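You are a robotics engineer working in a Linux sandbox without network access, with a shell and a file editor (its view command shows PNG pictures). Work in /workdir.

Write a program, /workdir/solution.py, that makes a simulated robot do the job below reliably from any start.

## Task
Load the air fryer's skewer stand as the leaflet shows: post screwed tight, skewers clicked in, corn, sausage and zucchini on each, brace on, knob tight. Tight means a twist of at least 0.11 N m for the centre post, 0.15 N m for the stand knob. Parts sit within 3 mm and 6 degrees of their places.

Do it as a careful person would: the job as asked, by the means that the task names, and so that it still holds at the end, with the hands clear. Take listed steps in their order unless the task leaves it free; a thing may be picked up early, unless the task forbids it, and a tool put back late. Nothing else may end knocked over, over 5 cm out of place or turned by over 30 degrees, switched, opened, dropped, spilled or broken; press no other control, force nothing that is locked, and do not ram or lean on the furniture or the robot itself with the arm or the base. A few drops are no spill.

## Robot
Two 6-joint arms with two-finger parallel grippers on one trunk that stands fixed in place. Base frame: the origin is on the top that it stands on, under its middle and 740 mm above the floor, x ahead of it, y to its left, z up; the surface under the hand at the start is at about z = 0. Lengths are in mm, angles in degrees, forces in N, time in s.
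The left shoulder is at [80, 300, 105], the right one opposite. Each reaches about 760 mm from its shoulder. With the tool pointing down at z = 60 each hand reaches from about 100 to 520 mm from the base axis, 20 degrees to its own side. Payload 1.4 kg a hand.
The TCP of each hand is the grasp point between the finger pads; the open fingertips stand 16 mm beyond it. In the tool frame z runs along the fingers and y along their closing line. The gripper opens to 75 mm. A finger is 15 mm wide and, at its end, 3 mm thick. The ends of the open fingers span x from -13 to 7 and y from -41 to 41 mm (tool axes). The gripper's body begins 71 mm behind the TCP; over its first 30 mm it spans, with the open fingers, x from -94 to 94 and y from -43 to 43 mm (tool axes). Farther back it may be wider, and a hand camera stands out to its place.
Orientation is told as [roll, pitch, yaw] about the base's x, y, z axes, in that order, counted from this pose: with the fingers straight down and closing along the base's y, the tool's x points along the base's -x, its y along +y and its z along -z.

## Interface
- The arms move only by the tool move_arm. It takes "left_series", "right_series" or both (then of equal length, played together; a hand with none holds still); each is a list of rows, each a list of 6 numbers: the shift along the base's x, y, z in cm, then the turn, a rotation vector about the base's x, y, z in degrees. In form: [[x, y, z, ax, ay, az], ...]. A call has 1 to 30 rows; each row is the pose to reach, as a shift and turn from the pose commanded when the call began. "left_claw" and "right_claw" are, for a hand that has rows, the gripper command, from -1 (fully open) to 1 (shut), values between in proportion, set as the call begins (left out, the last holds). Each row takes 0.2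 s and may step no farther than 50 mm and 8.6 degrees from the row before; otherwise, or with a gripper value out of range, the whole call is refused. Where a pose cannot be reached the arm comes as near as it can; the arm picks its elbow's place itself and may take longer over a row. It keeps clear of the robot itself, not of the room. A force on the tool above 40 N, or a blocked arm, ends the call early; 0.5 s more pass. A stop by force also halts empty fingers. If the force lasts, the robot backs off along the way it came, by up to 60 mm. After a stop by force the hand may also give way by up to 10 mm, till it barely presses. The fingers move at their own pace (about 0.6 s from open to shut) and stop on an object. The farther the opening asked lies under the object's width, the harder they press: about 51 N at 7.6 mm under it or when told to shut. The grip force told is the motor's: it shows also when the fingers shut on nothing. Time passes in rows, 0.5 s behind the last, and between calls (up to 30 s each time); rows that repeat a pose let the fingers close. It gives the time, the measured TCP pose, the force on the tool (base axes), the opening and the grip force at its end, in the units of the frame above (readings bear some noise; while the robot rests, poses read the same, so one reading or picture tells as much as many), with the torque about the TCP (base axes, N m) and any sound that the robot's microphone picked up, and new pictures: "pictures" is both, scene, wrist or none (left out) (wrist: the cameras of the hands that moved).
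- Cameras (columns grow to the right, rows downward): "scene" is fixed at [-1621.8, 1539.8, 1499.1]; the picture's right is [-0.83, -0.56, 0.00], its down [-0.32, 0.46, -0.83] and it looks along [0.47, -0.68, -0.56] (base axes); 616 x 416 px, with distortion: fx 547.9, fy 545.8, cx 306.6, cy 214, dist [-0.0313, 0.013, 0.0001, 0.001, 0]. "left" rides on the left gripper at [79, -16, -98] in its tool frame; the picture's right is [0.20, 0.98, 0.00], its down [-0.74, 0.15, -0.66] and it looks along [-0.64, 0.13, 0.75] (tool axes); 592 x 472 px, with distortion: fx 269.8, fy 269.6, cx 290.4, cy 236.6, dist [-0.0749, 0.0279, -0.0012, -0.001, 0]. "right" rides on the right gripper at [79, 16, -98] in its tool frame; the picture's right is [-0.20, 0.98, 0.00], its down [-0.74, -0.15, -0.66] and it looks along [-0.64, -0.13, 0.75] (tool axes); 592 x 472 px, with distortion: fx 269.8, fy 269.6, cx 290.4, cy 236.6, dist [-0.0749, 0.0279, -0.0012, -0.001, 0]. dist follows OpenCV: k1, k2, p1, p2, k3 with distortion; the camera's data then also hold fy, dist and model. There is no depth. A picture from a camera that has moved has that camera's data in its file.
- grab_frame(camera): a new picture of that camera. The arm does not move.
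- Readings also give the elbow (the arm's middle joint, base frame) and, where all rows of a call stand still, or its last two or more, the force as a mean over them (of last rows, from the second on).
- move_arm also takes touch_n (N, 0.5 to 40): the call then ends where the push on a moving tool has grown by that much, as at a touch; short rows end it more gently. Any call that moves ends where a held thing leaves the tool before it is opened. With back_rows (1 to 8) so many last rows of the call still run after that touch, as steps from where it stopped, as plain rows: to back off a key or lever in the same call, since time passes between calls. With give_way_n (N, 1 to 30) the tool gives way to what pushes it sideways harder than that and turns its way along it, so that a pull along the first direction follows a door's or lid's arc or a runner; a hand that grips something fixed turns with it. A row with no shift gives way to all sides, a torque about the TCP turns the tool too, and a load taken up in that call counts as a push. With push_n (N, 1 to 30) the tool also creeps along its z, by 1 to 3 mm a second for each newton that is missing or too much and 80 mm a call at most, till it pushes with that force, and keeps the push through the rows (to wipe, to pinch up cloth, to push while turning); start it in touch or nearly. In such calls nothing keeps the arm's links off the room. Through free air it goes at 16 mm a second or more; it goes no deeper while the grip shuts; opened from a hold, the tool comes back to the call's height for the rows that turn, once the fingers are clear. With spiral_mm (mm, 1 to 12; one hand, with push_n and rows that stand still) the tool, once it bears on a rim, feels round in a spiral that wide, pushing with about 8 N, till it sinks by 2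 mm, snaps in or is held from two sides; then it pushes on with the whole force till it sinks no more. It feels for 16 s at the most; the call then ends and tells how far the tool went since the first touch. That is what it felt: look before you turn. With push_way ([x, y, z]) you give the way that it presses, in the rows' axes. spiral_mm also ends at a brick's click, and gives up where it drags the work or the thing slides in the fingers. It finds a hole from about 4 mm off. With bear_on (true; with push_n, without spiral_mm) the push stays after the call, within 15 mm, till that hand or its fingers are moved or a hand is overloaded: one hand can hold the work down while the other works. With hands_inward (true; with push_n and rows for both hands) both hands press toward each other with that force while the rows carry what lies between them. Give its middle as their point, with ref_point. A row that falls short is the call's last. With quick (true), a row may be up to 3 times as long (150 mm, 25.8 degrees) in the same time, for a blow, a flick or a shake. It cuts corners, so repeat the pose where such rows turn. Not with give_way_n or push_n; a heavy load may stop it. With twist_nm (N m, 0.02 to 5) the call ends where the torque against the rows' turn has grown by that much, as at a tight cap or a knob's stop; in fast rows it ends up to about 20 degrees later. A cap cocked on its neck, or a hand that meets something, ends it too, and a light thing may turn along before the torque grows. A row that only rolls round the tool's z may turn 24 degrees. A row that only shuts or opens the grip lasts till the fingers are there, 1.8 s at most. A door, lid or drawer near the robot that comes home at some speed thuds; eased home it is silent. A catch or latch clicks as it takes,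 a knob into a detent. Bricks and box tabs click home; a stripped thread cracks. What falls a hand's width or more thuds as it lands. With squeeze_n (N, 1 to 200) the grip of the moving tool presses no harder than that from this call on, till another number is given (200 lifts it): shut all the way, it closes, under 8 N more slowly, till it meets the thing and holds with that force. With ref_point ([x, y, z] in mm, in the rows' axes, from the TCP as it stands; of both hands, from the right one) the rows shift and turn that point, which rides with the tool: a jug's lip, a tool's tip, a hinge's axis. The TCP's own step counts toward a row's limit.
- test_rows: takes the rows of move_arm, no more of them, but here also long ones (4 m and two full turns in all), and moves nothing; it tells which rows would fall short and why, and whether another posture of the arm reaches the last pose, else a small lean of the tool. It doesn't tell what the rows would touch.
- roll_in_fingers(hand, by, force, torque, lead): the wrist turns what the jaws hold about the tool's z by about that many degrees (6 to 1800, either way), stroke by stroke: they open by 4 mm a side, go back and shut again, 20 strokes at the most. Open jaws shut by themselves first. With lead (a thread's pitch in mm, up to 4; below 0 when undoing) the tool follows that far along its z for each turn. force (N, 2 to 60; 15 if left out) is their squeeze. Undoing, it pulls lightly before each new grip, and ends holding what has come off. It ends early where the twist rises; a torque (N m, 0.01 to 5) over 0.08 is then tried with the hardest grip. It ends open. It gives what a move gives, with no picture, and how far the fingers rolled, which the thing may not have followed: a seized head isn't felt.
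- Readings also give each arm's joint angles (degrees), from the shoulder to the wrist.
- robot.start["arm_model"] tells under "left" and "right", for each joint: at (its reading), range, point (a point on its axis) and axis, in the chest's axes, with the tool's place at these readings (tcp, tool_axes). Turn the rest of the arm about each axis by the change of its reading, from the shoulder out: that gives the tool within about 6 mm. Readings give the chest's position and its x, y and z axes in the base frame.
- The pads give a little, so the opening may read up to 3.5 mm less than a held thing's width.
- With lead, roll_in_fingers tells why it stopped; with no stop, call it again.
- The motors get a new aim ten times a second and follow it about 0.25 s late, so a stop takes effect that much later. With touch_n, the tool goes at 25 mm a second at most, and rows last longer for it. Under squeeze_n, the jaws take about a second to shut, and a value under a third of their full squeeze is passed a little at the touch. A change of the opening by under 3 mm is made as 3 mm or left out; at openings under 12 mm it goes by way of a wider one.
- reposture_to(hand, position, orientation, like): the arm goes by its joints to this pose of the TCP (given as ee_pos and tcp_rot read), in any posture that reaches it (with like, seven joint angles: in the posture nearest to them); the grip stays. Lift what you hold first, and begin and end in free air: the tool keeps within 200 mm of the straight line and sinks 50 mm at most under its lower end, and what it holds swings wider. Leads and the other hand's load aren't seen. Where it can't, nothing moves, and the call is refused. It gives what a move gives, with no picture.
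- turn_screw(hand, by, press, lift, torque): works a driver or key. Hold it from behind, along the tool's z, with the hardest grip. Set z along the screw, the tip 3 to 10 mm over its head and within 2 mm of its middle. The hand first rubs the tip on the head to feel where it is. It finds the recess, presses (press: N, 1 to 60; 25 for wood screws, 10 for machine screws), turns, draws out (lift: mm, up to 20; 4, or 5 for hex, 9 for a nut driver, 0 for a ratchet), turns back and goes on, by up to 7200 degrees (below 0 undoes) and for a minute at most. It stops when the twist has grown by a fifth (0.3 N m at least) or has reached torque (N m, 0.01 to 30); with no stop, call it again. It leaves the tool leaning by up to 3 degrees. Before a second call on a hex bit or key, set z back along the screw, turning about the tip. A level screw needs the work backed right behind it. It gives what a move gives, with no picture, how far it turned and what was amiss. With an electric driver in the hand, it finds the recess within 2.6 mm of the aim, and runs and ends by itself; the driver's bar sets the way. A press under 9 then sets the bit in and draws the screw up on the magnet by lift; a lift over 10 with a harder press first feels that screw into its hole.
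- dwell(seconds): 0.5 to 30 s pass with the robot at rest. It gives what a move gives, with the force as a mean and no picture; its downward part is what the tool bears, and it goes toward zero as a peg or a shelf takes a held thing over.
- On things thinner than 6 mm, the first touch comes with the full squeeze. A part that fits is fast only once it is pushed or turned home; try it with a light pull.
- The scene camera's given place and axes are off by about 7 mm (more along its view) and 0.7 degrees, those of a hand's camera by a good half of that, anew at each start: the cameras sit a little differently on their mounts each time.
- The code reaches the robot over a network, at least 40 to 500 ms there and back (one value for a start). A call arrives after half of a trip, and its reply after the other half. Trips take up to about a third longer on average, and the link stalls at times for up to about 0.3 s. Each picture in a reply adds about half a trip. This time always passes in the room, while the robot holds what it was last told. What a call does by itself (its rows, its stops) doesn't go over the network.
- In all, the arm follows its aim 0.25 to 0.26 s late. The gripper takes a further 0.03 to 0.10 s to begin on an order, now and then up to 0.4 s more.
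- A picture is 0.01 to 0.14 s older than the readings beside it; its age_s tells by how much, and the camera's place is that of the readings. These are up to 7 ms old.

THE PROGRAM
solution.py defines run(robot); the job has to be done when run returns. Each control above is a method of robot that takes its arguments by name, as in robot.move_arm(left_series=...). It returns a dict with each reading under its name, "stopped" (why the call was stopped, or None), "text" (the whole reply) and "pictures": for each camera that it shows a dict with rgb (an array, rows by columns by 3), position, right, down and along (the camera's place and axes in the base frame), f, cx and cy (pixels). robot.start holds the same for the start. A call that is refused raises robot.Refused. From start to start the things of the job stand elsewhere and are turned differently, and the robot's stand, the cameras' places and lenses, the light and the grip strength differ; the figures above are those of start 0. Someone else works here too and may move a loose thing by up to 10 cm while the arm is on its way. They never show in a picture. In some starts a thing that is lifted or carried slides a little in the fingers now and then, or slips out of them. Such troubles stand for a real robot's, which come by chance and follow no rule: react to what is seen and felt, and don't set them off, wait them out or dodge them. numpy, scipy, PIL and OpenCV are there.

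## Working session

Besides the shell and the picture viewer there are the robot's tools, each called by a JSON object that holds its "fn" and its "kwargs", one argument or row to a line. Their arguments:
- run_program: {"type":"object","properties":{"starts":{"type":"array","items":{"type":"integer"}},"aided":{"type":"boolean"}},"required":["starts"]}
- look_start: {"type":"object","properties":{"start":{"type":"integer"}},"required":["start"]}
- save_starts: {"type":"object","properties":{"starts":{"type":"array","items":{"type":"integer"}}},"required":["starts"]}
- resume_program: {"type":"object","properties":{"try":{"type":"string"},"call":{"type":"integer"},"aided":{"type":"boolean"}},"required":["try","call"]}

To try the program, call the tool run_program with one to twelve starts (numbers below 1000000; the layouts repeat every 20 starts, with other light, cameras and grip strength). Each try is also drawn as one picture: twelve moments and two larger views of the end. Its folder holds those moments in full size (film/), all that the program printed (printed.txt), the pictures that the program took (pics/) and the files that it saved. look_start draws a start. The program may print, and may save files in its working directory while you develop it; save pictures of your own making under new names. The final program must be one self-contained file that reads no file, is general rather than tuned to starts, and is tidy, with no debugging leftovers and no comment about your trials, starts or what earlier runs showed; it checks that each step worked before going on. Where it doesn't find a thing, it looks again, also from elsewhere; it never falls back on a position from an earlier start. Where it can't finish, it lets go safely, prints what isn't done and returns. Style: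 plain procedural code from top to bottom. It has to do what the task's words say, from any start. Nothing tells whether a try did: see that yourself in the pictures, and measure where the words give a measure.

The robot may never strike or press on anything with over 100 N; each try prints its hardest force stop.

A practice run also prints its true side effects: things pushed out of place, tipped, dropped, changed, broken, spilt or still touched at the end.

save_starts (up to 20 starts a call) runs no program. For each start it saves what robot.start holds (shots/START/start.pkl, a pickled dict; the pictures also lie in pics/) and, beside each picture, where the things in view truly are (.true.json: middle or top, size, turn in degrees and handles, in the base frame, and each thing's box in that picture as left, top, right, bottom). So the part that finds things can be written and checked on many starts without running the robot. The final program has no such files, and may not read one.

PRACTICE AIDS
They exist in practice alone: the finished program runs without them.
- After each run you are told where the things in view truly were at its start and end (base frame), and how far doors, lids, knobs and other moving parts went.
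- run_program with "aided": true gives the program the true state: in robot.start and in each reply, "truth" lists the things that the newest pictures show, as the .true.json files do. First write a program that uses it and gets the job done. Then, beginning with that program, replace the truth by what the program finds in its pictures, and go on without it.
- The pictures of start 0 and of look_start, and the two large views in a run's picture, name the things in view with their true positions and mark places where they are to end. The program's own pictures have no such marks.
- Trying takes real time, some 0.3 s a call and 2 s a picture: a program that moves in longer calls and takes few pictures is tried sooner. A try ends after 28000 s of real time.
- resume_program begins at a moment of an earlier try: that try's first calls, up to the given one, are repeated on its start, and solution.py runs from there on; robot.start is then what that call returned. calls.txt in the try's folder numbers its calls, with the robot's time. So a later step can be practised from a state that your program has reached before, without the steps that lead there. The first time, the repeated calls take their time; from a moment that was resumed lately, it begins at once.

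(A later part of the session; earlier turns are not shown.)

{"fn": "run_program", "kwargs": {
  "starts": [180,181,182,183,184,185,186,187],
  "aided": true
}}

```text
start 180: the program ran to its end; ended at 1593 s after 670 calls; force stops 0; side effects: none; picture: runs/035_start180/film.png
truly, at the start (base frame, mm): drip dish middle [273.0, 49.0, 9.0], turned -93.0 degrees; corn wheel middle [208.0, -139.0, 19.0], turned -84.0 degrees; corn wheel middle [288.0, -381.0, 9.0], turned -127.0 degrees; corn wheel middle [390.0, -266.0, 18.0], turned -87.0 degrees; sausage piece middle [277.0, -138.0, 19.0], turned 53.0 degrees; sausage piece middle [335.0, -192.0, 19.0], turned 80.0 degrees; zucchini round middle [271.0, -248.0, 19.0], turned -86.0 degrees; zucchini round middle [374.0, -98.0, 19.0], turned 116.0 degrees; three-armed brace middle [243.0, 305.0, 16.0], turned -90.0 degrees; centre post middle [320.0, 209.0, 66.0], turned -90.0 degrees; skewer middle [320.0, 341.0, 61.0], turned -90.0 degrees; skewer middle [320.0, 297.0, 61.0], turned -90.0 degrees; skewer middle [320.0, 253.0, 61.0], turned -90.0 degrees; skewer board middle [270.0, 275.0, 12.0], turned -90.0 degrees; vegetable board middle [275.0, -210.0, 5.0], turned -90.0 degrees; skewer stand leaflet middle [527.0, 29.0, 133.0], turned -90.0 degrees
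truly, at the end (base frame, mm): drip dish middle [274.0, 48.0, 9.0], turned -93.0 degrees; corn wheel middle [208.0, -139.0, 19.0], turned -84.0 degrees; corn wheel middle [288.0, -381.0, 9.0], turned -127.0 degrees; corn wheel middle [390.0, -266.0, 18.0], turned -87.0 degrees; sausage piece middle [146.0, -352.0, 9.0], turned -112.0 degrees; sausage piece middle [277.0, -138.0, 19.0], turned 53.0 degrees; sausage piece middle [335.0, -192.0, 19.0], turned 80.0 degrees; zucchini round middle [205.0, -211.0, 19.0], turned -70.0 degrees; zucchini round middle [271.0, -248.0, 19.0], turned -86.0 degrees; zucchini round middle [374.0, -98.0, 19.0], turned 116.0 degrees; three-armed brace middle [243.0, 305.0, 16.0], turned -90.0 degrees; centre post middle [274.0, 48.0, 61.0], turned -85.0 degrees; skewer middle [325.0, 45.0, 56.0], turned 165.0 degrees; skewer middle [245.0, 4.0, 56.0], turned -151.0 degrees; skewer board middle [270.0, 275.0, 12.0], turned -90.0 degrees; vegetable board middle [275.0, -210.0, 5.0], turned -90.0 degrees
[315 c141] post: INJECTED drop at carry
[843 c348] skewer: INJECTED drop at carry
[1072 c447] skewer: INJECTED drop at lift
[1200 c507] skewer: INJECTED drop at lift
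[1578 c665] Stopped: end of scenario. Not mounted: corn, corn, corn, sausage, sausage, sausage, zucchini, zucchini, zucchini, brace, knob.

start 181: the program ran to its end; ended at 1734 s after 699 calls; force stops 0; side effects: none; picture: runs/035_start181/film.png
truly, at the start (base frame, mm): drip dish middle [269.0, 0.0, 9.0], turned -91.0 degrees; corn wheel middle [208.0, -189.0, 19.0], turned -84.0 degrees; corn wheel middle [268.0, -431.0, 9.0], turned -130.0 degrees; corn wheel middle [307.0, -328.0, 19.0], turned 81.0 degrees; sausage piece middle [396.0, -286.0, 15.0], turned 83.0 degrees; zucchini round middle [336.0, -414.0, 9.0], turned -11.0 degrees; zucchini round middle [355.0, -140.0, 18.0], turned -2.0 degrees; three-armed brace middle [246.0, 372.0, 9.0], turned 87.0 degrees; centre post middle [320.0, 159.0, 66.0], turned -90.0 degrees; skewer middle [320.0, 291.0, 61.0], turned -90.0 degrees; skewer middle [320.0, 247.0, 61.0], turned -90.0 degrees; skewer middle [320.0, 203.0, 61.0], turned -90.0 degrees; stand knob middle [370.0, 127.0, 15.0], turned -96.0 degrees; vegetable board middle [275.0, -260.0, 5.0], turned -90.0 degrees; skewer board middle [270.0, 225.0, 12.0], turned -90.0 degrees; skewer stand leaflet middle [530.0, 26.0, 133.0], turned -85.0 degrees
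truly, at the end (base frame, mm): drip dish middle [294.0, -18.0, 9.0], turned -90.0 degrees; corn wheel middle [208.0, -189.0, 19.0], turned -84.0 degrees; corn wheel middle [268.0, -431.0, 9.0], turned -130.0 degrees; corn wheel middle [307.0, -328.0, 19.0], turned 81.0 degrees; zucchini round middle [336.0, -414.0, 9.0], turned -11.0 degrees; three-armed brace middle [246.0, 372.0, 9.0], turned 87.0 degrees; skewer middle [386.0, 292.0, 12.0], turned -107.0 degrees; stand knob middle [370.0, 127.0, 15.0], turned -94.0 degrees; vegetable board middle [275.0, -260.0, 5.0], turned -90.0 degrees; skewer board middle [269.0, 225.0, 12.0], turned -90.0 degrees; basil plant middle [575.0, -611.0, 125.0], turned -90.0 degrees
[332 c141] post: INJECTED drop at lift
[916 c364] skewer: INJECTED drop at carry
[1071 c431] skewer: INJECTED drop at carry
[1425 c580] skewer: INJECTED drop at lift
[1632 c666] skewer: there is no place to set the skewer down
[1657 c675] skewer: there is no place to set the skewer down
[1686 c683] skewer: there is no place to set the skewer down
[1704 c689] skewer: there is no place to set the skewer down
[1704 c689] GAVE UP the skewer could not be mounted
[1733 c699] Stopped: the skewer could not be mounted. Not mounted: skewer, corn, corn, corn, sausage, sausage, sausage, zucchini, zucchini, zucchini, brace, knob.

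start 182: the program ran to its end; ended at 1674 s after 687 calls; force stops 0; side effects: none; picture: runs/035_start182/film.png
truly, at the start (base frame, mm): drip dish middle [298.0, -79.0, 9.0], turned -95.0 degrees; corn wheel middle [364.0, -455.0, 9.0], turned -43.0 degrees; corn wheel middle [332.0, -381.0, 19.0], turned 82.0 degrees; sausage piece middle [261.0, -456.0, 9.0], turned 22.0 degrees; sausage piece middle [346.0, -231.0, 19.0], turned 65.0 degrees; sausage piece middle [320.0, -314.0, 19.0], turned -111.0 degrees; zucchini round middle [443.0, -453.0, 9.0], turned -93.0 degrees; zucchini round middle [427.0, -228.0, 19.0], turned 57.0 degrees; three-armed brace middle [272.0, 248.0, 16.0], turned -126.0 degrees; centre post middle [370.0, 109.0, 66.0], turned -90.0 degrees; skewer middle [370.0, 241.0, 61.0], turned -90.0 degrees; skewer middle [370.0, 197.0, 61.0], turned -90.0 degrees; skewer middle [370.0, 153.0, 61.0], turned -90.0 degrees; stand knob middle [415.0, 72.0, 15.0], turned 109.0 degrees; vegetable board middle [325.0, -310.0, 5.0], turned -90.0 degrees; skewer board middle [320.0, 175.0, 12.0], turned -90.0 degrees
truly, at the end (base frame, mm): drip dish middle [298.0, -79.0, 9.0], turned -95.0 degrees; corn wheel middle [364.0, -455.0, 9.0], turned -43.0 degrees; corn wheel middle [332.0, -381.0, 19.0], turned 82.0 degrees; sausage piece middle [261.0, -456.0, 9.0], turned 22.0 degrees; zucchini round middle [443.0, -453.0, 9.0], turned -93.0 degrees; zucchini round middle [427.0, -228.0, 19.0], turned 57.0 degrees; three-armed brace middle [271.0, 249.0, 16.0], turned -126.0 degrees; skewer middle [217.0, -54.0, 18.0], turned -139.0 degrees; vegetable board middle [325.0, -310.0, 5.0], turned -90.0 degrees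; skewer stand leaflet middle [579.0, -1.0, 133.0], turned -90.0 degrees; skewer board middle [319.0, 175.0, 12.0], turned -90.0 degrees
[325 c143] post: INJECTED drop at lift
[925 c377] skewer: INJECTED drop at lift
[1351 c548] skewer: INJECTED drop at lift
[1658 c681] skewer: INJECTED drop at carry
[1664 c684] skewer: the left hand cannot draw back
[1668 c685] skewer: the left hand cannot draw back
[1671 c686] skewer: the left hand cannot draw back
[1674 c687] skewer: the left hand cannot draw back
[1674 c687] GAVE UP the skewer could not be mounted
[1674 c687] Stopped: the skewer could not be mounted. Not mounted: skewer, corn, corn, corn, sausage, sausage, sausage, zucchini, zucchini, zucchini, brace, knob.

start 183: the program ran to its end; ended at 883 s after 362 calls; force stops 0; side effects: none; picture: runs/035_start183/film.png
truly, at the start (base frame, mm): drip dish middle [302.0, 19.0, 9.0], turned -92.0 degrees; corn wheel middle [162.0, -75.0, 9.0], turned 138.0 degrees; corn wheel middle [330.0, -217.0, 19.0], turned 35.0 degrees; sausage piece middle [272.0, -298.0, 19.0], turned -31.0 degrees; sausage piece middle [327.0, -138.0, 19.0], turned 53.0 degrees; sausage piece middle [395.0, -277.0, 19.0], turned -177.0 degrees; zucchini round middle [255.0, -211.0, 19.0], turned -70.0 degrees; zucchini round middle [385.0, -382.0, 9.0], turned 147.0 degrees; zucchini round middle [394.0, -139.0, 19.0], turned 172.0 degrees; three-armed brace middle [293.0, 305.0, 16.0], turned -90.0 degrees; centre post middle [370.0, 209.0, 66.0], turned -90.0 degrees; skewer middle [370.0, 341.0, 61.0], turned -90.0 degrees; skewer middle [370.0, 297.0, 61.0], turned -90.0 degrees; skewer middle [370.0, 253.0, 61.0], turned -90.0 degrees; stand knob middle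 [424.0, 206.0, 15.0], turned 35.0 degrees; skewer board middle [320.0, 275.0, 12.0], turned -90.0 degrees
truly, at the end (base frame, mm): drip dish middle [302.0, 19.0, 9.0], turned -92.0 degrees; corn wheel middle [162.0, -75.0, 9.0], turned 138.0 degrees; corn wheel middle [330.0, -217.0, 19.0], turned 35.0 degrees; corn wheel middle [249.0, -376.0, 9.0], turned -47.0 degrees; sausage piece middle [272.0, -298.0, 19.0], turned -31.0 degrees; sausage piece middle [327.0, -138.0, 19.0], turned 53.0 degrees; sausage piece middle [395.0, -277.0, 19.0], turned -177.0 degrees; zucchini round middle [255.0, -211.0, 19.0], turned -70.0 degrees; zucchini round middle [385.0, -382.0, 9.0], turned 147.0 degrees; zucchini round middle [394.0, -139.0, 19.0], turned 172.0 degrees; three-armed brace middle [293.0, 305.0, 16.0], turned -90.0 degrees; centre post middle [302.0, 19.0, 61.0], turned -60.0 degrees; skewer middle [354.0, 17.0, 56.0], turned -172.0 degrees; skewer middle [263.0, 191.0, 16.0], turned -82.0 degrees; skewer middle [370.0, 253.0, 61.0], turned -90.0 degrees; stand knob middle [424.0, 207.0, 15.0], turned 35.0 degrees
[313 c137] post: INJECTED drop at carry
[718 c290] skewer: INJECTED drop at lift
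[866 c356] skewer: INJECTED drop at carry
[873 c359] skewer: the left hand cannot draw back
[876 c360] skewer: the left hand cannot draw back
[879 c361] skewer: the left hand cannot draw back
[882 c362] skewer: the left hand cannot draw back
[882 c362] GAVE UP the skewer could not be mounted
[882 c362] Stopped: the skewer could not be mounted. Not mounted: skewer, skewer, corn, corn, corn, sausage, sausage, sausage, zucchini, zucchini, zucchini, brace, knob.

start 184: the program ran to its end; ended at 1404 s after 602 calls; force stops 0; side effects: none; picture: runs/035_start184/film.png
truly, at the start (base frame, mm): drip dish middle [323.0, 1.0, 9.0], turned -89.0 degrees; corn wheel middle [182.0, -127.0, 9.0], turned -27.0 degrees; corn wheel middle [294.0, -402.0, 9.0], turned -135.0 degrees; corn wheel middle [436.0, -385.0, 15.0], turned 150.0 degrees; sausage piece middle [327.0, -188.0, 19.0], turned 53.0 degrees; sausage piece middle [400.0, -311.0, 19.0], turned 24.0 degrees; zucchini round middle [255.0, -261.0, 19.0], turned -70.0 degrees; zucchini round middle [327.0, -331.0, 19.0], turned 113.0 degrees; zucchini round middle [409.0, -176.0, 19.0], turned -171.0 degrees; three-armed brace middle [272.0, 281.0, 16.0], turned -173.0 degrees; centre post middle [370.0, 159.0, 66.0], turned -90.0 degrees; skewer middle [370.0, 291.0, 61.0], turned -90.0 degrees; skewer middle [370.0, 247.0, 61.0], turned -90.0 degrees; skewer middle [370.0, 203.0, 61.0], turned -90.0 degrees; vegetable board middle [325.0, -260.0, 5.0], turned -90.0 degrees; skewer board middle [320.0, 225.0, 12.0], turned -90.0 degrees
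truly, at the end (base frame, mm): drip dish middle [322.0, 0.0, 9.0], turned -90.0 degrees; corn wheel middle [182.0, -127.0, 9.0], turned -27.0 degrees; corn wheel middle [294.0, -402.0, 9.0], turned -135.0 degrees; corn wheel middle [436.0, -385.0, 15.0], turned 150.0 degrees; sausage piece middle [327.0, -188.0, 19.0], turned 53.0 degrees; sausage piece middle [400.0, -311.0, 19.0], turned 24.0 degrees; zucchini round middle [255.0, -261.0, 19.0], turned -70.0 degrees; zucchini round middle [327.0, -331.0, 19.0], turned 113.0 degrees; zucchini round middle [409.0, -176.0, 19.0], turned -171.0 degrees; three-armed brace middle [273.0, 281.0, 16.0], turned -173.0 degrees; centre post middle [348.0, 198.0, 25.0], turned -162.0 degrees; skewer middle [371.0, 291.0, 61.0], turned -84.0 degrees; stand knob middle [286.0, 163.0, 19.0], turned 90.0 degrees; vegetable board middle [325.0, -260.0, 5.0], turned -90.0 degrees; skewer board middle [321.0, 225.0, 12.0], turned -90.0 degrees
[321 c139] post: INJECTED drop at lift
[470 c208] post: no post is to be seen
[699 c295] post: no hand can get to the post
[915 c390] post: no hand can get to the post
[1143 c491] post: no hand can get to the post
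[1143 c491] GAVE UP the post could not be mounted
[1176 c507] skewer: INJECTED drop at carry
[1206 c523] skewer: the skewer is not seen in the fingers
[1318 c570] skewer: the left arm cannot reach that far
[1346 c582] skewer: there is no place to set the skewer down
[1360 c588] skewer: there is no place to set the skewer down
[1360 c588] GAVE UP the skewer could not be mounted
[1404 c602] Stopped: the skewer could not be mounted. Not mounted: skewer, skewer, skewer, corn, corn, corn, sausage, sausage, sausage, zucchini, zucchini, zucchini, brace, knob.

start 185: the program ran to its end; ended at 1743 s after 747 calls; force stops 0; side effects: none; picture: runs/035_start185/film.png
truly, at the start (base frame, mm): drip dish middle [307.0, 81.0, 9.0], turned -87.0 degrees; corn wheel middle [258.0, -89.0, 19.0], turned -84.0 degrees; corn wheel middle [323.0, -159.0, 19.0], turned -132.0 degrees; corn wheel middle [420.0, -165.0, 19.0], turned 40.0 degrees; sausage piece middle [439.0, -308.0, 9.0], turned -54.0 degrees; zucchini round middle [309.0, -288.0, 15.0], turned 178.0 degrees; zucchini round middle [420.0, -60.0, 19.0], turned -140.0 degrees; three-armed brace middle [250.0, 416.0, 18.0], turned 173.0 degrees; centre post middle [370.0, 259.0, 66.0], turned -90.0 degrees; skewer middle [370.0, 391.0, 61.0], turned -90.0 degrees; skewer middle [370.0, 347.0, 61.0], turned -90.0 degrees; skewer middle [370.0, 303.0, 61.0], turned -90.0 degrees; stand knob middle [377.0, 213.0, 15.0], turned 17.0 degrees; skewer board middle [320.0, 325.0, 12.0], turned -90.0 degrees; vegetable board middle [325.0, -160.0, 5.0], turned -90.0 degrees; skewer stand leaflet middle [573.0, 99.0, 133.0], turned -92.0 degrees
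truly, at the end (base frame, mm): drip dish middle [308.0, 81.0, 9.0], turned -87.0 degrees; corn wheel middle [258.0, -89.0, 19.0], turned -84.0 degrees; corn wheel middle [323.0, -159.0, 19.0], turned -132.0 degrees; sausage piece middle [439.0, -308.0, 9.0], turned -54.0 degrees; three-armed brace middle [250.0, 416.0, 18.0], turned 173.0 degrees; skewer middle [448.0, 283.0, 22.0], turned -85.0 degrees; skewer middle [370.0, 347.0, 61.0], turned -90.0 degrees; skewer middle [370.0, 303.0, 61.0], turned -90.0 degrees; skewer board middle [320.0, 325.0, 12.0], turned -90.0 degrees; vegetable board middle [325.0, -160.0, 5.0], turned -90.0 degrees
[290 c138] post: INJECTED drop at carry
[519 c235] post: the post is not where it was
[708 c316] post: the post is not where it was
[922 c405] post: the post is not where it was
[1441 c618] skewer: INJECTED drop at carry
[1646 c713] skewer: there is no place to set the skewer down
[1672 c722] skewer: there is no place to set the skewer down
[1689 c728] skewer: there is no place to set the skewer down
[1706 c734] skewer: there is no place to set the skewer down
[1706 c734] GAVE UP the skewer could not be mounted
[1743 c747] Stopped: the skewer could not be mounted. Not mounted: skewer, skewer, skewer, corn, corn, corn, sausage, sausage, sausage, zucchini, zucchini, zucchini, brace, knob.

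start 186: the program ran to its end; ended at 2329 s after 1037 calls; force stops 0; side effects: none; picture: runs/035_start186/film.png
truly, at the start (base frame, mm): drip dish middle [248.0, -114.0, 9.0], turned -90.0 degrees; corn wheel middle [319.0, -411.0, 19.0], turned -89.0 degrees; corn wheel middle [364.0, -496.0, 14.0], turned 126.0 degrees; sausage piece middle [395.0, -381.0, 15.0], turned 27.0 degrees; zucchini round middle [344.0, -289.0, 19.0], turned 172.0 degrees; centre post middle [320.0, 59.0, 66.0], turned -90.0 degrees; vegetable board middle [275.0, -360.0, 5.0], turned -90.0 degrees; skewer board middle [270.0, 125.0, 12.0], turned -90.0 degrees; skewer stand leaflet middle [530.0, -101.0, 133.0], turned -89.0 degrees
truly, at the end (base frame, mm): drip dish middle [248.0, -113.0, 9.0], turned -90.0 degrees; corn wheel middle [319.0, -411.0, 19.0], turned -89.0 degrees; corn wheel middle [364.0, -496.0, 14.0], turned 126.0 degrees; sausage piece middle [161.0, -487.0, 9.0], turned 44.0 degrees; sausage piece middle [395.0, -381.0, 15.0], turned 27.0 degrees; zucchini round middle [232.0, -485.0, 16.0], turned 78.0 degrees; three-armed brace middle [243.0, 155.0, 16.0], turned -90.0 degrees; centre post middle [248.0, -113.0, 61.0], turned -61.0 degrees; skewer middle [237.0, -76.0, 12.0], turned -72.0 degrees; skewer middle [300.0, -113.0, 56.0], turned -82.0 degrees; skewer middle [223.0, -68.0, 56.0], turned -170.0 degrees; stand knob middle [235.0, 63.0, 19.0], turned 90.0 degrees; vegetable board middle [275.0, -360.0, 5.0], turned -90.0 degrees; skewer board middle [270.0, 126.0, 12.0], turned -90.0 degrees
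[313 c143] post: INJECTED drop at lift
[669 c291] skewer: INJECTED drop at lift
[886 c387] skewer: the fingers missed the skewer
[1095 c476] skewer: no hand can get to the skewer
[1381 c608] skewer: INJECTED drop at carry
[1475 c655] skewer: no skewer is to be seen
[1645 c734] skewer: INJECTED drop at carry
[1867 c828] skewer: the fingers missed the skewer
[2084 c928] skewer: the fingers missed the skewer
[2317 c1033] skewer: the fingers missed the skewer
[2317 c1033] GAVE UP the skewer could not be mounted
[2329 c1037] Stopped: the skewer could not be mounted. Not mounted: skewer, corn, corn, corn, sausage, sausage, sausage, zucchini, zucchini, zucchini, brace, knob.

start 187: the program ran to its end; ended at 1882 s after 835 calls; force stops 0; side effects: none; picture: runs/035_start187/film.png
truly, at the start (base frame, mm): drip dish middle [324.0, -15.0, 9.0], turned -98.0 degrees; corn wheel middle [329.0, -338.0, 19.0], turned -31.0 degrees; corn wheel middle [320.0, -414.0, 9.0], turned 160.0 degrees; sausage piece middle [327.0, -188.0, 19.0], turned 53.0 degrees; sausage piece middle [403.0, -251.0, 19.0], turned -43.0 degrees; zucchini round middle [255.0, -261.0, 19.0], turned -70.0 degrees; zucchini round middle [434.0, -411.0, 9.0], turned -44.0 degrees; zucchini round middle [408.0, -182.0, 19.0], turned -23.0 degrees; three-armed brace middle [271.0, 294.0, 16.0], turned 31.0 degrees; centre post middle [370.0, 159.0, 66.0], turned -90.0 degrees; skewer middle [370.0, 291.0, 61.0], turned -90.0 degrees; skewer middle [370.0, 247.0, 61.0], turned -90.0 degrees; skewer middle [370.0, 203.0, 61.0], turned -90.0 degrees; stand knob middle [285.0, 163.0, 19.0], turned 90.0 degrees; vegetable board middle [325.0, -260.0, 5.0], turned -90.0 degrees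; skewer board middle [320.0, 225.0, 12.0], turned -90.0 degrees
truly, at the end (base frame, mm): drip dish middle [324.0, -15.0, 9.0], turned -98.0 degrees; corn wheel middle [258.0, -189.0, 19.0], turned -84.0 degrees; corn wheel middle [329.0, -338.0, 19.0], turned -31.0 degrees; corn wheel middle [320.0, -414.0, 9.0], turned 160.0 degrees; sausage piece middle [327.0, -188.0, 19.0], turned 53.0 degrees; zucchini round middle [434.0, -411.0, 9.0], turned -44.0 degrees; zucchini round middle [408.0, -182.0, 19.0], turned -23.0 degrees; three-armed brace middle [271.0, 294.0, 16.0], turned 31.0 degrees; centre post middle [408.0, 132.0, 19.0], turned -142.0 degrees; skewer middle [478.0, 240.0, 18.0], turned -86.0 degrees; stand knob middle [285.0, 163.0, 19.0], turned 90.0 degrees; vegetable board middle [325.0, -260.0, 5.0], turned -90.0 degrees; skewer board middle [320.0, 225.0, 12.0], turned -90.0 degrees
[292 c135] post: INJECTED drop at lift
[421 c204] post: no post is to be seen
[568 c273] post: no post is to be seen
[740 c352] post: no post is to be seen
[1002 c453] post: the post is not where it was
[1002 c453] GAVE UP the post could not be mounted
[1052 c475] skewer: INJECTED drop at carry
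[1183 c538] skewer: INJECTED drop at lift
[1318 c603] skewer: INJECTED drop at carry
[1554 c702] skewer: the fingers missed the skewer
[1807 c807] skewer: there is no place to set the skewer down
[1830 c816] skewer: there is no place to set the skewer down
[1844 c822] skewer: there is no place to set the skewer down
[1844 c822] GAVE UP the skewer could not be mounted
[1882 c835] Stopped: the skewer could not be mounted. Not mounted: skewer, corn, corn, corn, sausage, sausage, sausage, zucchini, zucchini, zucchini, brace, knob.
```

```bash
cd /workdir; for r in "181 640 670" "185 690 716" "187 780 810" "184 505 585"; do set -- $r; echo "=== $1"; dev/L 035_start$1 $2 $3 200 | grep -v "TRUE"; done; ls runs/035_start181/ck_*
```

```text
=== 181
[1612 c657] plan left skewer False 6 9.1 tilt 90 of 20
[1616 c659] seen skewer 0.7 0.46 1.0 [342.41 286.65 20.71] lean 96.0 h 14.0 | true [389. 295. 12.] z -11.0 tilt 104 yaw -103.0
[1629 c665] gripped [-0.46 0.59 2.43 0.24 -0.43 0.44] F [-4.0, -0.9, 0.3] w 2.5 g 60.2
[1632 c666] PRINT skewer: there is no place to set the skewer down
=== 185
[1607 c693] plan left skewer False 6 -0.5 tilt 120 of 4
[1611 c695] seen skewer 0.74 0.48 0.0 [394.25 277.47 30.15] lean 105.3 h 9.5 | true [444. 286. 22.] z 5.0 tilt 85 yaw -90.0
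[1628 c704] plan left skewer False 6 1.1 tilt 130 of 6
[1632 c706] seen skewer 0.65 0.46 0.0 [394.43 277.48 27.26] lean 99.5 h 10.3 | true [444. 286. 22.] z 5.0 tilt 85 yaw -90.0
[1643 c712] gripped [ 0.66 -0.59 3.48 -0.1 -0.22 -0.13] F [0.1, 0.2, 0.9] w 2.2 g 51.0
[1646 c713] PRINT skewer: there is no place to set the skewer down
=== 187
[1768 c787] plan left skewer False 6 4.4 tilt 115 of 10
[1772 c789] seen skewer 0.51 0.54 0.0 [430.22 238.78 15.64] lean 92.1 h 7.5 | true [475. 243. 17.] z -4.0 tilt 77 yaw -90.0
[1789 c798] plan left skewer False 6 4.7 tilt 125 of 9
[1793 c800] seen skewer 0.57 0.52 1.0 [430.15 239.24 15.3 ] lean 90.6 h 5.8 | true [475. 243. 17.] z -4.0 tilt 77 yaw -90.0
[1804 c806] gripped [-0.22 -0.04 1.38 -0.39 -0.27 -0.1 ] F [0.6, -0.6, 1.9] w 2.9 g 49.7
[1807 c807] PRINT skewer: there is no place to set the skewer down
=== 184
[1173 c505] DROP skewer carry [381.57 268.9 81.31] dish [321.5 -2.5 0.94]
[1176 c507] PRINT skewer: INJECTED drop at carry
[1206 c523] hold skewer 0.01 0.01 [-6.7 -1.4 17.69 -0. 0. 0.16]
[1206 c523] held skewer 0.2 0.01 [398.68 18.71 64.25] lean 6.9 h -88.6 | true [400. 31. 55.] z 5.0 tilt 12 yaw -175.0
[1206 c523] PRINT skewer: the skewer is not seen in the fingers
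[1248 c542] hold skewer 0.05 0.36 [-18.16 -13.34 -58.72 -12.15 11.86 -3.35]
[1248 c542] held skewer 0.62 0.36 [400.01 36.47 7.09] lean 11.7 h -90.7 | true [400. 32. 55.] z 5.0 tilt 11 yaw -176.0
[1248 c542] slid skewer [ -5.91 -1.37 -54.11 -6.88 7.75 -2.99]
[1248 c542] offset [-42.27 30.94 -0.05 -0.61 11.91 -0.33] change [ 7.03 -34.86 -22.14 8.55 -7.66 -3.26]
[1261 c547] hold skewer 0.39 0.41 [ 0.68 0.84 -0.23 3.34 -2.17 -1.5 ]
[1261 c547] held skewer 0.61 0.39 [369.87 -11.08 22.64] lean 5.2 h -89.8 | true [364. -5. 70.] z 20.0 tilt 12 yaw -171.0
[1261 c547] slid skewer [ 4.98 0.76 0.19 2.73 -4.39 0.45]
[1261 c547] offset [ 7.05 -2.01 14.21 2.49 -4.51 0.81] change [-5.74 3.37 -0.09 -1.78 4.72 1.35]
[1266 c550] hold skewer 0.37 0.36 [-0.4 -0.3 0.07 -1.3 1.08 0.2 ]
[1266 c550] held skewer 0.69 0.37 [371.82 -5.55 23.24] lean 4.4 h -90.8 | true [369. -2. 71.] z 22.0 tilt 7 yaw -172.0
[1266 c550] slid skewer [ 1.18 0.51 -0.09 3.23 -3.04 -0.23]
[1266 c550] offset [ 1.94 0.28 14.77 2.98 -3.18 -0.38] change [-5.92 0.1 0.85 -0.79 4.3 -0.19]
[1278 c555] hold skewer 0.35 0.35 [ 0.32 0.46 0.01 1.46 -0.93 0.33]
[1278 c555] held skewer 0.64 0.35 [371.64 -3.44 22.24] lean 1.6 h -90.4 | true [371. -3. 70.] z 22.0 tilt 2 yaw -172.0
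[1278 c555] slid skewer [ 0.21 0.25 -0.04 1.47 -0.75 0.16]
[1278 c555] offset [-0.39 0.55 13.83 1.46 -0.68 0.07] change [-2.69 -0.04 -0.73 0.36 1.57 0.02]
[1290 c560] hold skewer 0.36 0.36 [-0. 0.02 -0. 0.04 0. -0.02]
[1290 c560] held skewer 0.63 0.36 [371.37 -3.37 24.24] lean 1.4 h -90.0 | true [372. -3. 72.] z 24.0 tilt 1 yaw -172.0
[1290 c560] slid skewer [ 0.27 0.47 0.02 1.26 -0.66 0.2 ]
[1290 c560] offset [-0.24 0.43 15.77 1.26 -0.73 0.38] change [-2.12 -0.16 1.13 0.24 1.44 0.35]
[1316 c567] enter [ 1.64 2.02 9.03 0.89 -0.68 0.06] F [1.2, -0.6, 3.4] w 2.7 g 56.1
[1318 c570] hold skewer 0.38 0.38 [-0. -0.02 -0.01 -0.05 0.02 -0.03]
[1318 c570] held skewer 0.7 0.38 [374.26 -5.54 29.34] lean 4.3 h -89.8 | true [373. -5. 77.] z 29.0 tilt 1 yaw -173.0
[1318 c570] slid skewer [ 1.19 1.89 0.46 3.07 -1.97 0.42]
[1318 c570] offset [ 2.52 2.97 21.22 3.76 -2.34 0.69] change [-2.6 0.88 6.79 0.52 4.4 0.63]
[1318 c570] PRINT skewer: the left arm cannot reach that far
[1346 c582] PRINT skewer: there is no place to set the skewer down
runs/035_start181/ck_0124_mount_post.pkl
runs/035_start181/ck_0141_recover_post.pkl
runs/035_start181/ck_0209_mount_post.pkl
runs/035_start181/ck_0236_mount_post.pkl
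runs/035_start181/ck_0270_mount_post.pkl
runs/035_start181/ck_0349_mount_skewer.pkl
runs/035_start181/ck_0364_recover_skewer.pkl
runs/035_start181/ck_0371_mount_skewer.pkl
runs/035_start181/ck_0397_mount_skewer.pkl
runs/035_start181/ck_0416_mount_skewer.pkl
runs/035_start181/ck_0431_recover_skewer.pkl
runs/035_start181/ck_0501_mount_skewer.pkl
runs/035_start181/ck_0546_mount_skewer.pkl
runs/035_start181/ck_0566_mount_skewer.pkl
runs/035_start181/ck_0580_recover_skewer.pkl
runs/035_start181/ck_0648_mount_skewer.pkl
runs/035_start181/ck_0666_recover_skewer.pkl
runs/035_start181/ck_0673_mount_skewer.pkl
runs/035_start181/ck_0675_recover_skewer.pkl
runs/035_start181/ck_0680_mount_skewer.pkl
runs/035_start181/ck_0683_recover_skewer.pkl
runs/035_start181/ck_0687_mount_skewer.pkl
```

```bash
cd /workdir && for s in 180 181 182 183 184 185 186 187; do echo "=== $s"; grep -E "plan left|plan right|set aside|PRINT|gripped|DROP" runs/035_start$s/log.txt | sed -E 's/dq \[[^]]*\] //; s/T \[[^]]*\]//; s/  +/ /g; s/\[[0-9]+ c/[c/' | grep -v INJECTED | sed -E 's/gripped \[[^]]*\] F \[[^]]*\]/gripped/' | cut -c1-75 | paste -sd'|' | sed 's/plan left //g' | cut -c1-2200; done
```

```text
=== 180
[c129] post True 6 14.7 tilt 10 of 116|[c136] gripped w 21.0 g 51.0|[c139] DROP post carry [331.6 191.99 47. ] dish [286.46 44.34 0. ]|[c212] post True 6 2.4 tilt 65 of 2|[c219] gripped w 20.8 g 51.3|[c255] post True 6 15.3 tilt 10 of 110|[c264] gripped w 20.8 g 51.6|[c336] skewer True 6 14.7 tilt 10 of 326|[c343] gripped w 2.5 g 50.9|[c346] DROP skewer carry [342.68 331.61 78.37] dish [287.08 45.51 0.05]|[c419] skewer True 6 15.9 tilt 10 of 91|[c426] gripped w 2.8 g 50.9|[c436] skewer True 6 13.6 tilt 0 of 247|[c443] gripped w 2.8 g 51.0|[c445] DROP skewer lift [334.89 249.83 45.01] dish [286.85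 43.68 0.14]|[c479] skewer True 6 15.7 tilt 20 of 128|[c486] gripped w 3.0 g 51.0|[c496] skewer True 6 14.8 tilt 10 of 168|[c503] gripped w 2.8 g 51.2|[c505] DROP skewer lift [337.38 293.4 43.7 ] dish [287.01 43.14 -0.48]|[c586] skewer False 6 4.0 tilt 50 of 17|[c594] gripped w 2.5 g 51.0|[c603] set aside skewer [270. 460. 0.]|[c606] skewer True 6 7.1 tilt 60 of 3|[c611] skewer True 6 5.2 tilt 60 of 3|[c621] gripped w 3.0 g 51.2|[c650] skewer True 6 15.2 tilt 10 of 97|[c658] gripped w 2.5 g 51.6|[c665] PRINT Stopped: end of scenario. Not mounted: corn, corn, corn, sausa
=== 181
[c130] post True 6 14.7 tilt 10 of 127|[c137] gripped w 20.7 g 59.9|[c139] DROP post lift [321.95 164.76 42.73] dish [275.84 2.27 0. ]|[c218] post False 6 -5.6 tilt 110 of 2|[c225] gripped w 21.1 g 60.3|[c236] set aside post [370. 420. 0.]|[c239] post True 6 6.7 tilt 60 of 3|[c247] gripped w 20.7 g 60.2|[c275] post True 6 15.7 tilt 10 of 116|[c284] gripped w 20.7 g 60.2|[c352] skewer True 6 14.7 tilt 10 of 328|[c359] gripped w 2.6 g 60.1|[c362] DROP skewer carry [339.84 113.34 50.49] dish [276.35 4.47 0.06]|[c402] skewer True 6 15.9 tilt 10 of 94|[c409] gripped w 2.7 g 59.8|[c419] skewer True 6 13.3 tilt 20 of 262|[c426] gripped w 3.0 g 60.2|[c429] DROP skewer carry [289.35 141.11 41.3 ] dish [275.53 2.19 -0.05]|[c504] skewer True 6 6.4 tilt 65 of 3|[c512] gripped w 2.9 g 60.2|[c551] skewer True 6 14.4 tilt 20 of 146|[c559] gripped w 2.9 g 60.2|[c569] skewer True 6 14.8 tilt 10 of 176|[c576] gripped w 2.6 g 59.3|[c578] DROP skewer lift [321.01 296.24 44.23] dish [301.27 -16.06 0.62]|[c657] skewer False 6 9.1 tilt 90 of 20|[c665] gripped w 2.5 g 60.2|[c666] PRINT skewer: there is no place to set the skewer down|[c675] PRINT skewer: there is no place to set the skewer down|[c683] PRINT skewer: there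 is no place to set the skewer down|[c689] PRINT skewer: there is no place to set the skewer down|[c689] PRINT GAVE UP the skewer could not be mounted|[c699] PRINT Stopped: the skewer could not be mounted. Not mounted: skewer,
=== 182
[c132] post True 6 13.9 tilt 20 of 66|[c139] gripped w 20.9 g 50.8|[c141] DROP post lift [373.85 100.56 43.85] dish [296.94 -86.78 0. ]|[c218] post False 6 2.9 tilt 130 of 3|[c227] gripped w 20.5 g 50.6|[c238] set aside post [190. 380. 0.]|[c241] post True 6 7.7 tilt 60 of 3|[c249] gripped w 20.7 g 51.0|[c277] post True 6 14.8 tilt 20 of 71|[c286] gripped w 20.9 g 51.0|[c366] skewer True 6 13.2 tilt 20 of 185|[c373] gripped w 3.1 g 51.3|[c375] DROP skewer lift [377.85 146.87 43.93] dish [297.1 -85.68 0.02]|[c454] skewer False 6 4.6 tilt 95 of 17|[c463] gripped w 2.6 g 51.1|[c472] set aside skewer [190. 380. 0.]|[c475] skewer True 6 6.8 tilt 60 of 3|[c485] gripped w 2.9 g 51.2|[c518] skewer True 6 14.0 tilt 20 of 32|[c526] gripped w 3.1 g 50.9|[c536] skewer True 6 13.4 tilt 20 of 228|[c544] gripped w 2.9 g 50.6|[c546] DROP skewer lift [379.54 232.33 45.09] dish [296.91 -85.7 0.03]|[c616] skewer True 6 5.9 tilt 65 of 3|[c624] gripped w 2.9 g 50.8|[c649] skewer True 6 14.5 tilt 20 of 132|[c658] gripped w 3.1 g 51.4|[c669] skewer True 6 13.8 tilt 20 of 128|[c676] gripped w 3.1 g 50.9|[c679] DROP skewer carry [ 267.86 -135.17 159.71] dish [295.92 -87.28 0.04]|[c684] PRINT skewer: the left hand cannot draw back|[c685] PRINT skewer: the left hand cannot draw back|[c686] PRINT skewer: the left hand cannot draw back|[c687] PRINT skewer: the left hand cannot draw back|[c687] PRINT GAVE UP the skewer could not be mounted|[c687] PRINT Stopped: the skewer could not be mounted. Not mounted: skewer,
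=== 183
[c125] post True 6 14.7 tilt 10 of 128|[c132] gripped w 20.9 g 59.7|[c135] DROP post carry [322.25 89.18 42.06] dish [290.55 19.16 0. ]|[c196] post True 6 15.5 tilt 10 of 136|[c205] gripped w 20.5 g 58.7|[c279] skewer True 6 14.7 tilt 10 of 334|[c286] gripped w 2.5 g 59.3|[c288] DROP skewer lift [356.61 347.71 45.75] dish [290.01 20.51 -0.24]|[c324] skewer True 6 15.5 tilt 10 of 97|[c333] gripped w 2.9 g 59.5|[c344] skewer True 6 13.5 tilt 20 of 256|[c351] gripped w 2.9 g 58.8|[c354] DROP skewer carry [345.95 206.78 142.18] dish [290.1 19.76 0.43]|[c359] PRINT skewer: the left hand cannot draw back|[c360] PRINT skewer: the left hand cannot draw back|[c361] PRINT skewer: the left hand cannot draw back|[c362] PRINT skewer: the left hand cannot draw back|[c362] PRINT GAVE UP the skewer could not be mounted|[c362] PRINT Stopped: the skewer could not be mounted. Not mounted: skewer,
=== 184
[c128] post True 6 14.7 tilt 10 of 94|[c135] gripped w 20.7 g 55.5|[c137] DROP post lift [369.01 155.4 42.77] dish [320.14 -2.93 0. ]|[c208] PRINT post: no post is to be seen|[c295] PRINT post: no hand can get to the post|[c390] PRINT post: no hand can get to the post|[c491] PRINT post: no hand can get to the post|[c491] PRINT GAVE UP the post could not be mounted|[c495] skewer True 6 14.8 tilt 10 of 315|[c502] gripped w 2.7 g 56.2|[c505] DROP skewer carry [381.57 268.9 81.31] dish [321.5 -2.5 0.94]|[c523] PRINT skewer: the skewer is not seen in the fingers|[c570] PRINT skewer: the left arm cannot reach that far|[c582] PRINT skewer: there is no place to set the skewer down|[c588] PRINT skewer: there is no place to set the skewer down|[c588] PRINT GAVE UP the skewer could not be mounted|[c602] PRINT Stopped: the skewer could not be mounted. Not mounted: skewer,
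=== 185
[c126] post True 6 14.6 tilt 10 of 126|[c133] gripped w 20.7 g 50.8|[c136] DROP post carry [322.69 132.74 40.42] dish [307.22 81.94 0. ]|[c214] post False 6 2.2 tilt 100 of 7|[c222] gripped w 21.1 g 50.7|[c230] set aside post [170. 200. 0.]|[c233] post True 6 6.7 tilt 60 of 3|[c235] PRINT post: the post is not where it was|[c314] post True 6 8.5 tilt 60 of 3|[c316] PRINT post: the post is not where it was|[c403] post True 6 10.0 tilt 60 of 3|[c405] PRINT post: the post is not where it was|[c494] post True 6 6.0 tilt 65 of 3|[c501] gripped w 21.1 g 50.8|[c527] post True 6 18.4 tilt 20 of 135|[c536] gripped w 20.7 g 50.8|[c605] skewer True 6 14.8 tilt 10 of 329|[c613] gripped w 2.6 g 50.7|[c616] DROP skewer carry [392.68 279.8 77.5 ] dish [306.94 84.76 0.44]|[c693] skewer False 6 -0.5 tilt 120 of 4|[c704] skewer False 6 1.1 tilt 130 of 6|[c712] gripped w 2.2 g 51.0|[c713] PRINT skewer: there is no place to set the skewer down|[c722] PRINT skewer: there is no place to set the skewer down|[c728] PRINT skewer: there is no place to set the skewer down|[c734] PRINT skewer: there is no place to set the skewer down|[c734] PRINT GAVE UP the skewer could not be mounted|[c747] PRINT Stopped: the skewer could not be mounted. Not mounted: skewer,
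=== 186
[c132] post True 6 13.9 tilt 20 of 67|[c139] gripped w 20.8 g 52.3|[c141] DROP post lift [322.95 55.68 42.66] dish [ 249.75 -118.58 0. ]|[c192] post True 6 14.4 tilt 20 of 70|[c200] gripped w 20.8 g 52.2|[c280] skewer True 6 13.3 tilt 20 of 209|[c287] gripped w 2.8 g 52.1|[c289] DROP skewer lift [325.81 187.65 44.53] dish [ 250.7 -116.82 -0.21]|[c367] plan right skewer True 6 8.2 tilt 60 of 3|[c378] plan right skewer True 6 7.9 tilt 60 of 3|[c386] gripped w 0.0 g 40.4|[c387] PRINT skewer: the fingers missed the skewer|[c476] PRINT skewer: no hand can get to the skewer|[c556] skewer True 6 15.6 tilt 20 of 160|[c563] gripped w 2.8 g 51.9|[c596] skewer True 6 14.0 tilt 20 of 154|[c603] gripped w 3.1 g 52.5|[c606] DROP skewer carry [252.6 -38.23 42.99] dish [ 250.49 -118.71 0.28]|[c641] skewer True 6 14.2 tilt 20 of 121|[c648] gripped w 2.8 g 52.0|[c655] PRINT skewer: no skewer is to be seen|[c722] skewer True 6 14.3 tilt 20 of 127|[c729] gripped w 3.1 g 52.4|[c732] DROP skewer carry [306.21 -65.6 165.72] dish [ 249.63 -118.13 0.17]|[c818] skewer False 6 -9.0 tilt 130 of 2|[c827] gripped w 16.1 g 51.3|[c828] PRINT skewer: the fingers missed the skewer|[c919] skewer False 6 -6.9 tilt 130 of 2|[c927] gripped w 16.1 g 52.4|[c928] PRINT skewer: the fingers missed the skewer|[c1023] skewer False 6 -10.1 tilt 130 of 1|[c1032] gripped w 16.1 g 51.4|[c1033] PRINT skewer: the fingers missed the skewer|[c1033] PRINT GAVE UP the skewer could not be mounted|[c1037] PRINT Stopped: the skewer could not be mounted. Not mounted: skewer
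=== 187
[c124] post True 6 14.7 tilt 10 of 95|[c131] gripped w 20.7 g 49.8|[c133] DROP post lift [372.63 163.13 43.24] dish [328.65 -13.74 0. ]|[c204] PRINT post: no post is to be seen|[c273] PRINT post: no post is to be seen|[c352] PRINT post: no post is to be seen|[c449] post False 6 -6.6 tilt 125 of 3|[c453] PRINT post: the post is not where it was|[c453] PRINT GAVE UP the post could not be mounted|[c462] skewer True 6 14.8 tilt 10 of 315|[c470] gripped w 2.7 g 49.7|[c473] DROP skewer carry [382.55 182.07 50.23] dish [328.98 -12.78 -0.71]|[c510] skewer True 6 15.2 tilt 10 of 98|[c517] gripped w 2.7 g 49.8|[c527] skewer True 6 14.8 tilt 10 of 250|[c534] gripped w 2.7 g 49.8|[c536] DROP skewer lift [373.04 251.42 45.42] dish [328.51 -12.59 -0.58]|[c572] skewer True 6 15.9 tilt 10 of 149|[c580] gripped w 2.7 g 49.9|[c591] skewer True 6 15.0 tilt 10 of 172|[c598] gripped w 2.7 g 49.9|[c601] DROP skewer carry [389.78 237.85 51.89] dish [329.73 -12.96 -0.2 ]|[c681] plan right skewer True 6 2.4 tilt 60 of 3|[c693] plan right skewer True 6 7.3 tilt 65 of 3|[c701] gripped w 6.0 g 49.9|[c702] PRINT skewer: the fingers missed the skewer|[c787] skewer False 6 4.4 tilt 115 of 10|[c798] skewer False 6 4.7 tilt 125 of 9|[c806] gripped w 2.9 g 49.7|[c807] PRINT skewer: there is no place to set the skewer down|[c816] PRINT skewer: there is no place to set the skewer down|[c822] PRINT skewer: there is no place to set the skewer down|[c822] PRINT GAVE UP the skewer could not be mounted|[c835] PRINT Stopped: the skewer could not be mounted. Not mounted: skewer,
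```

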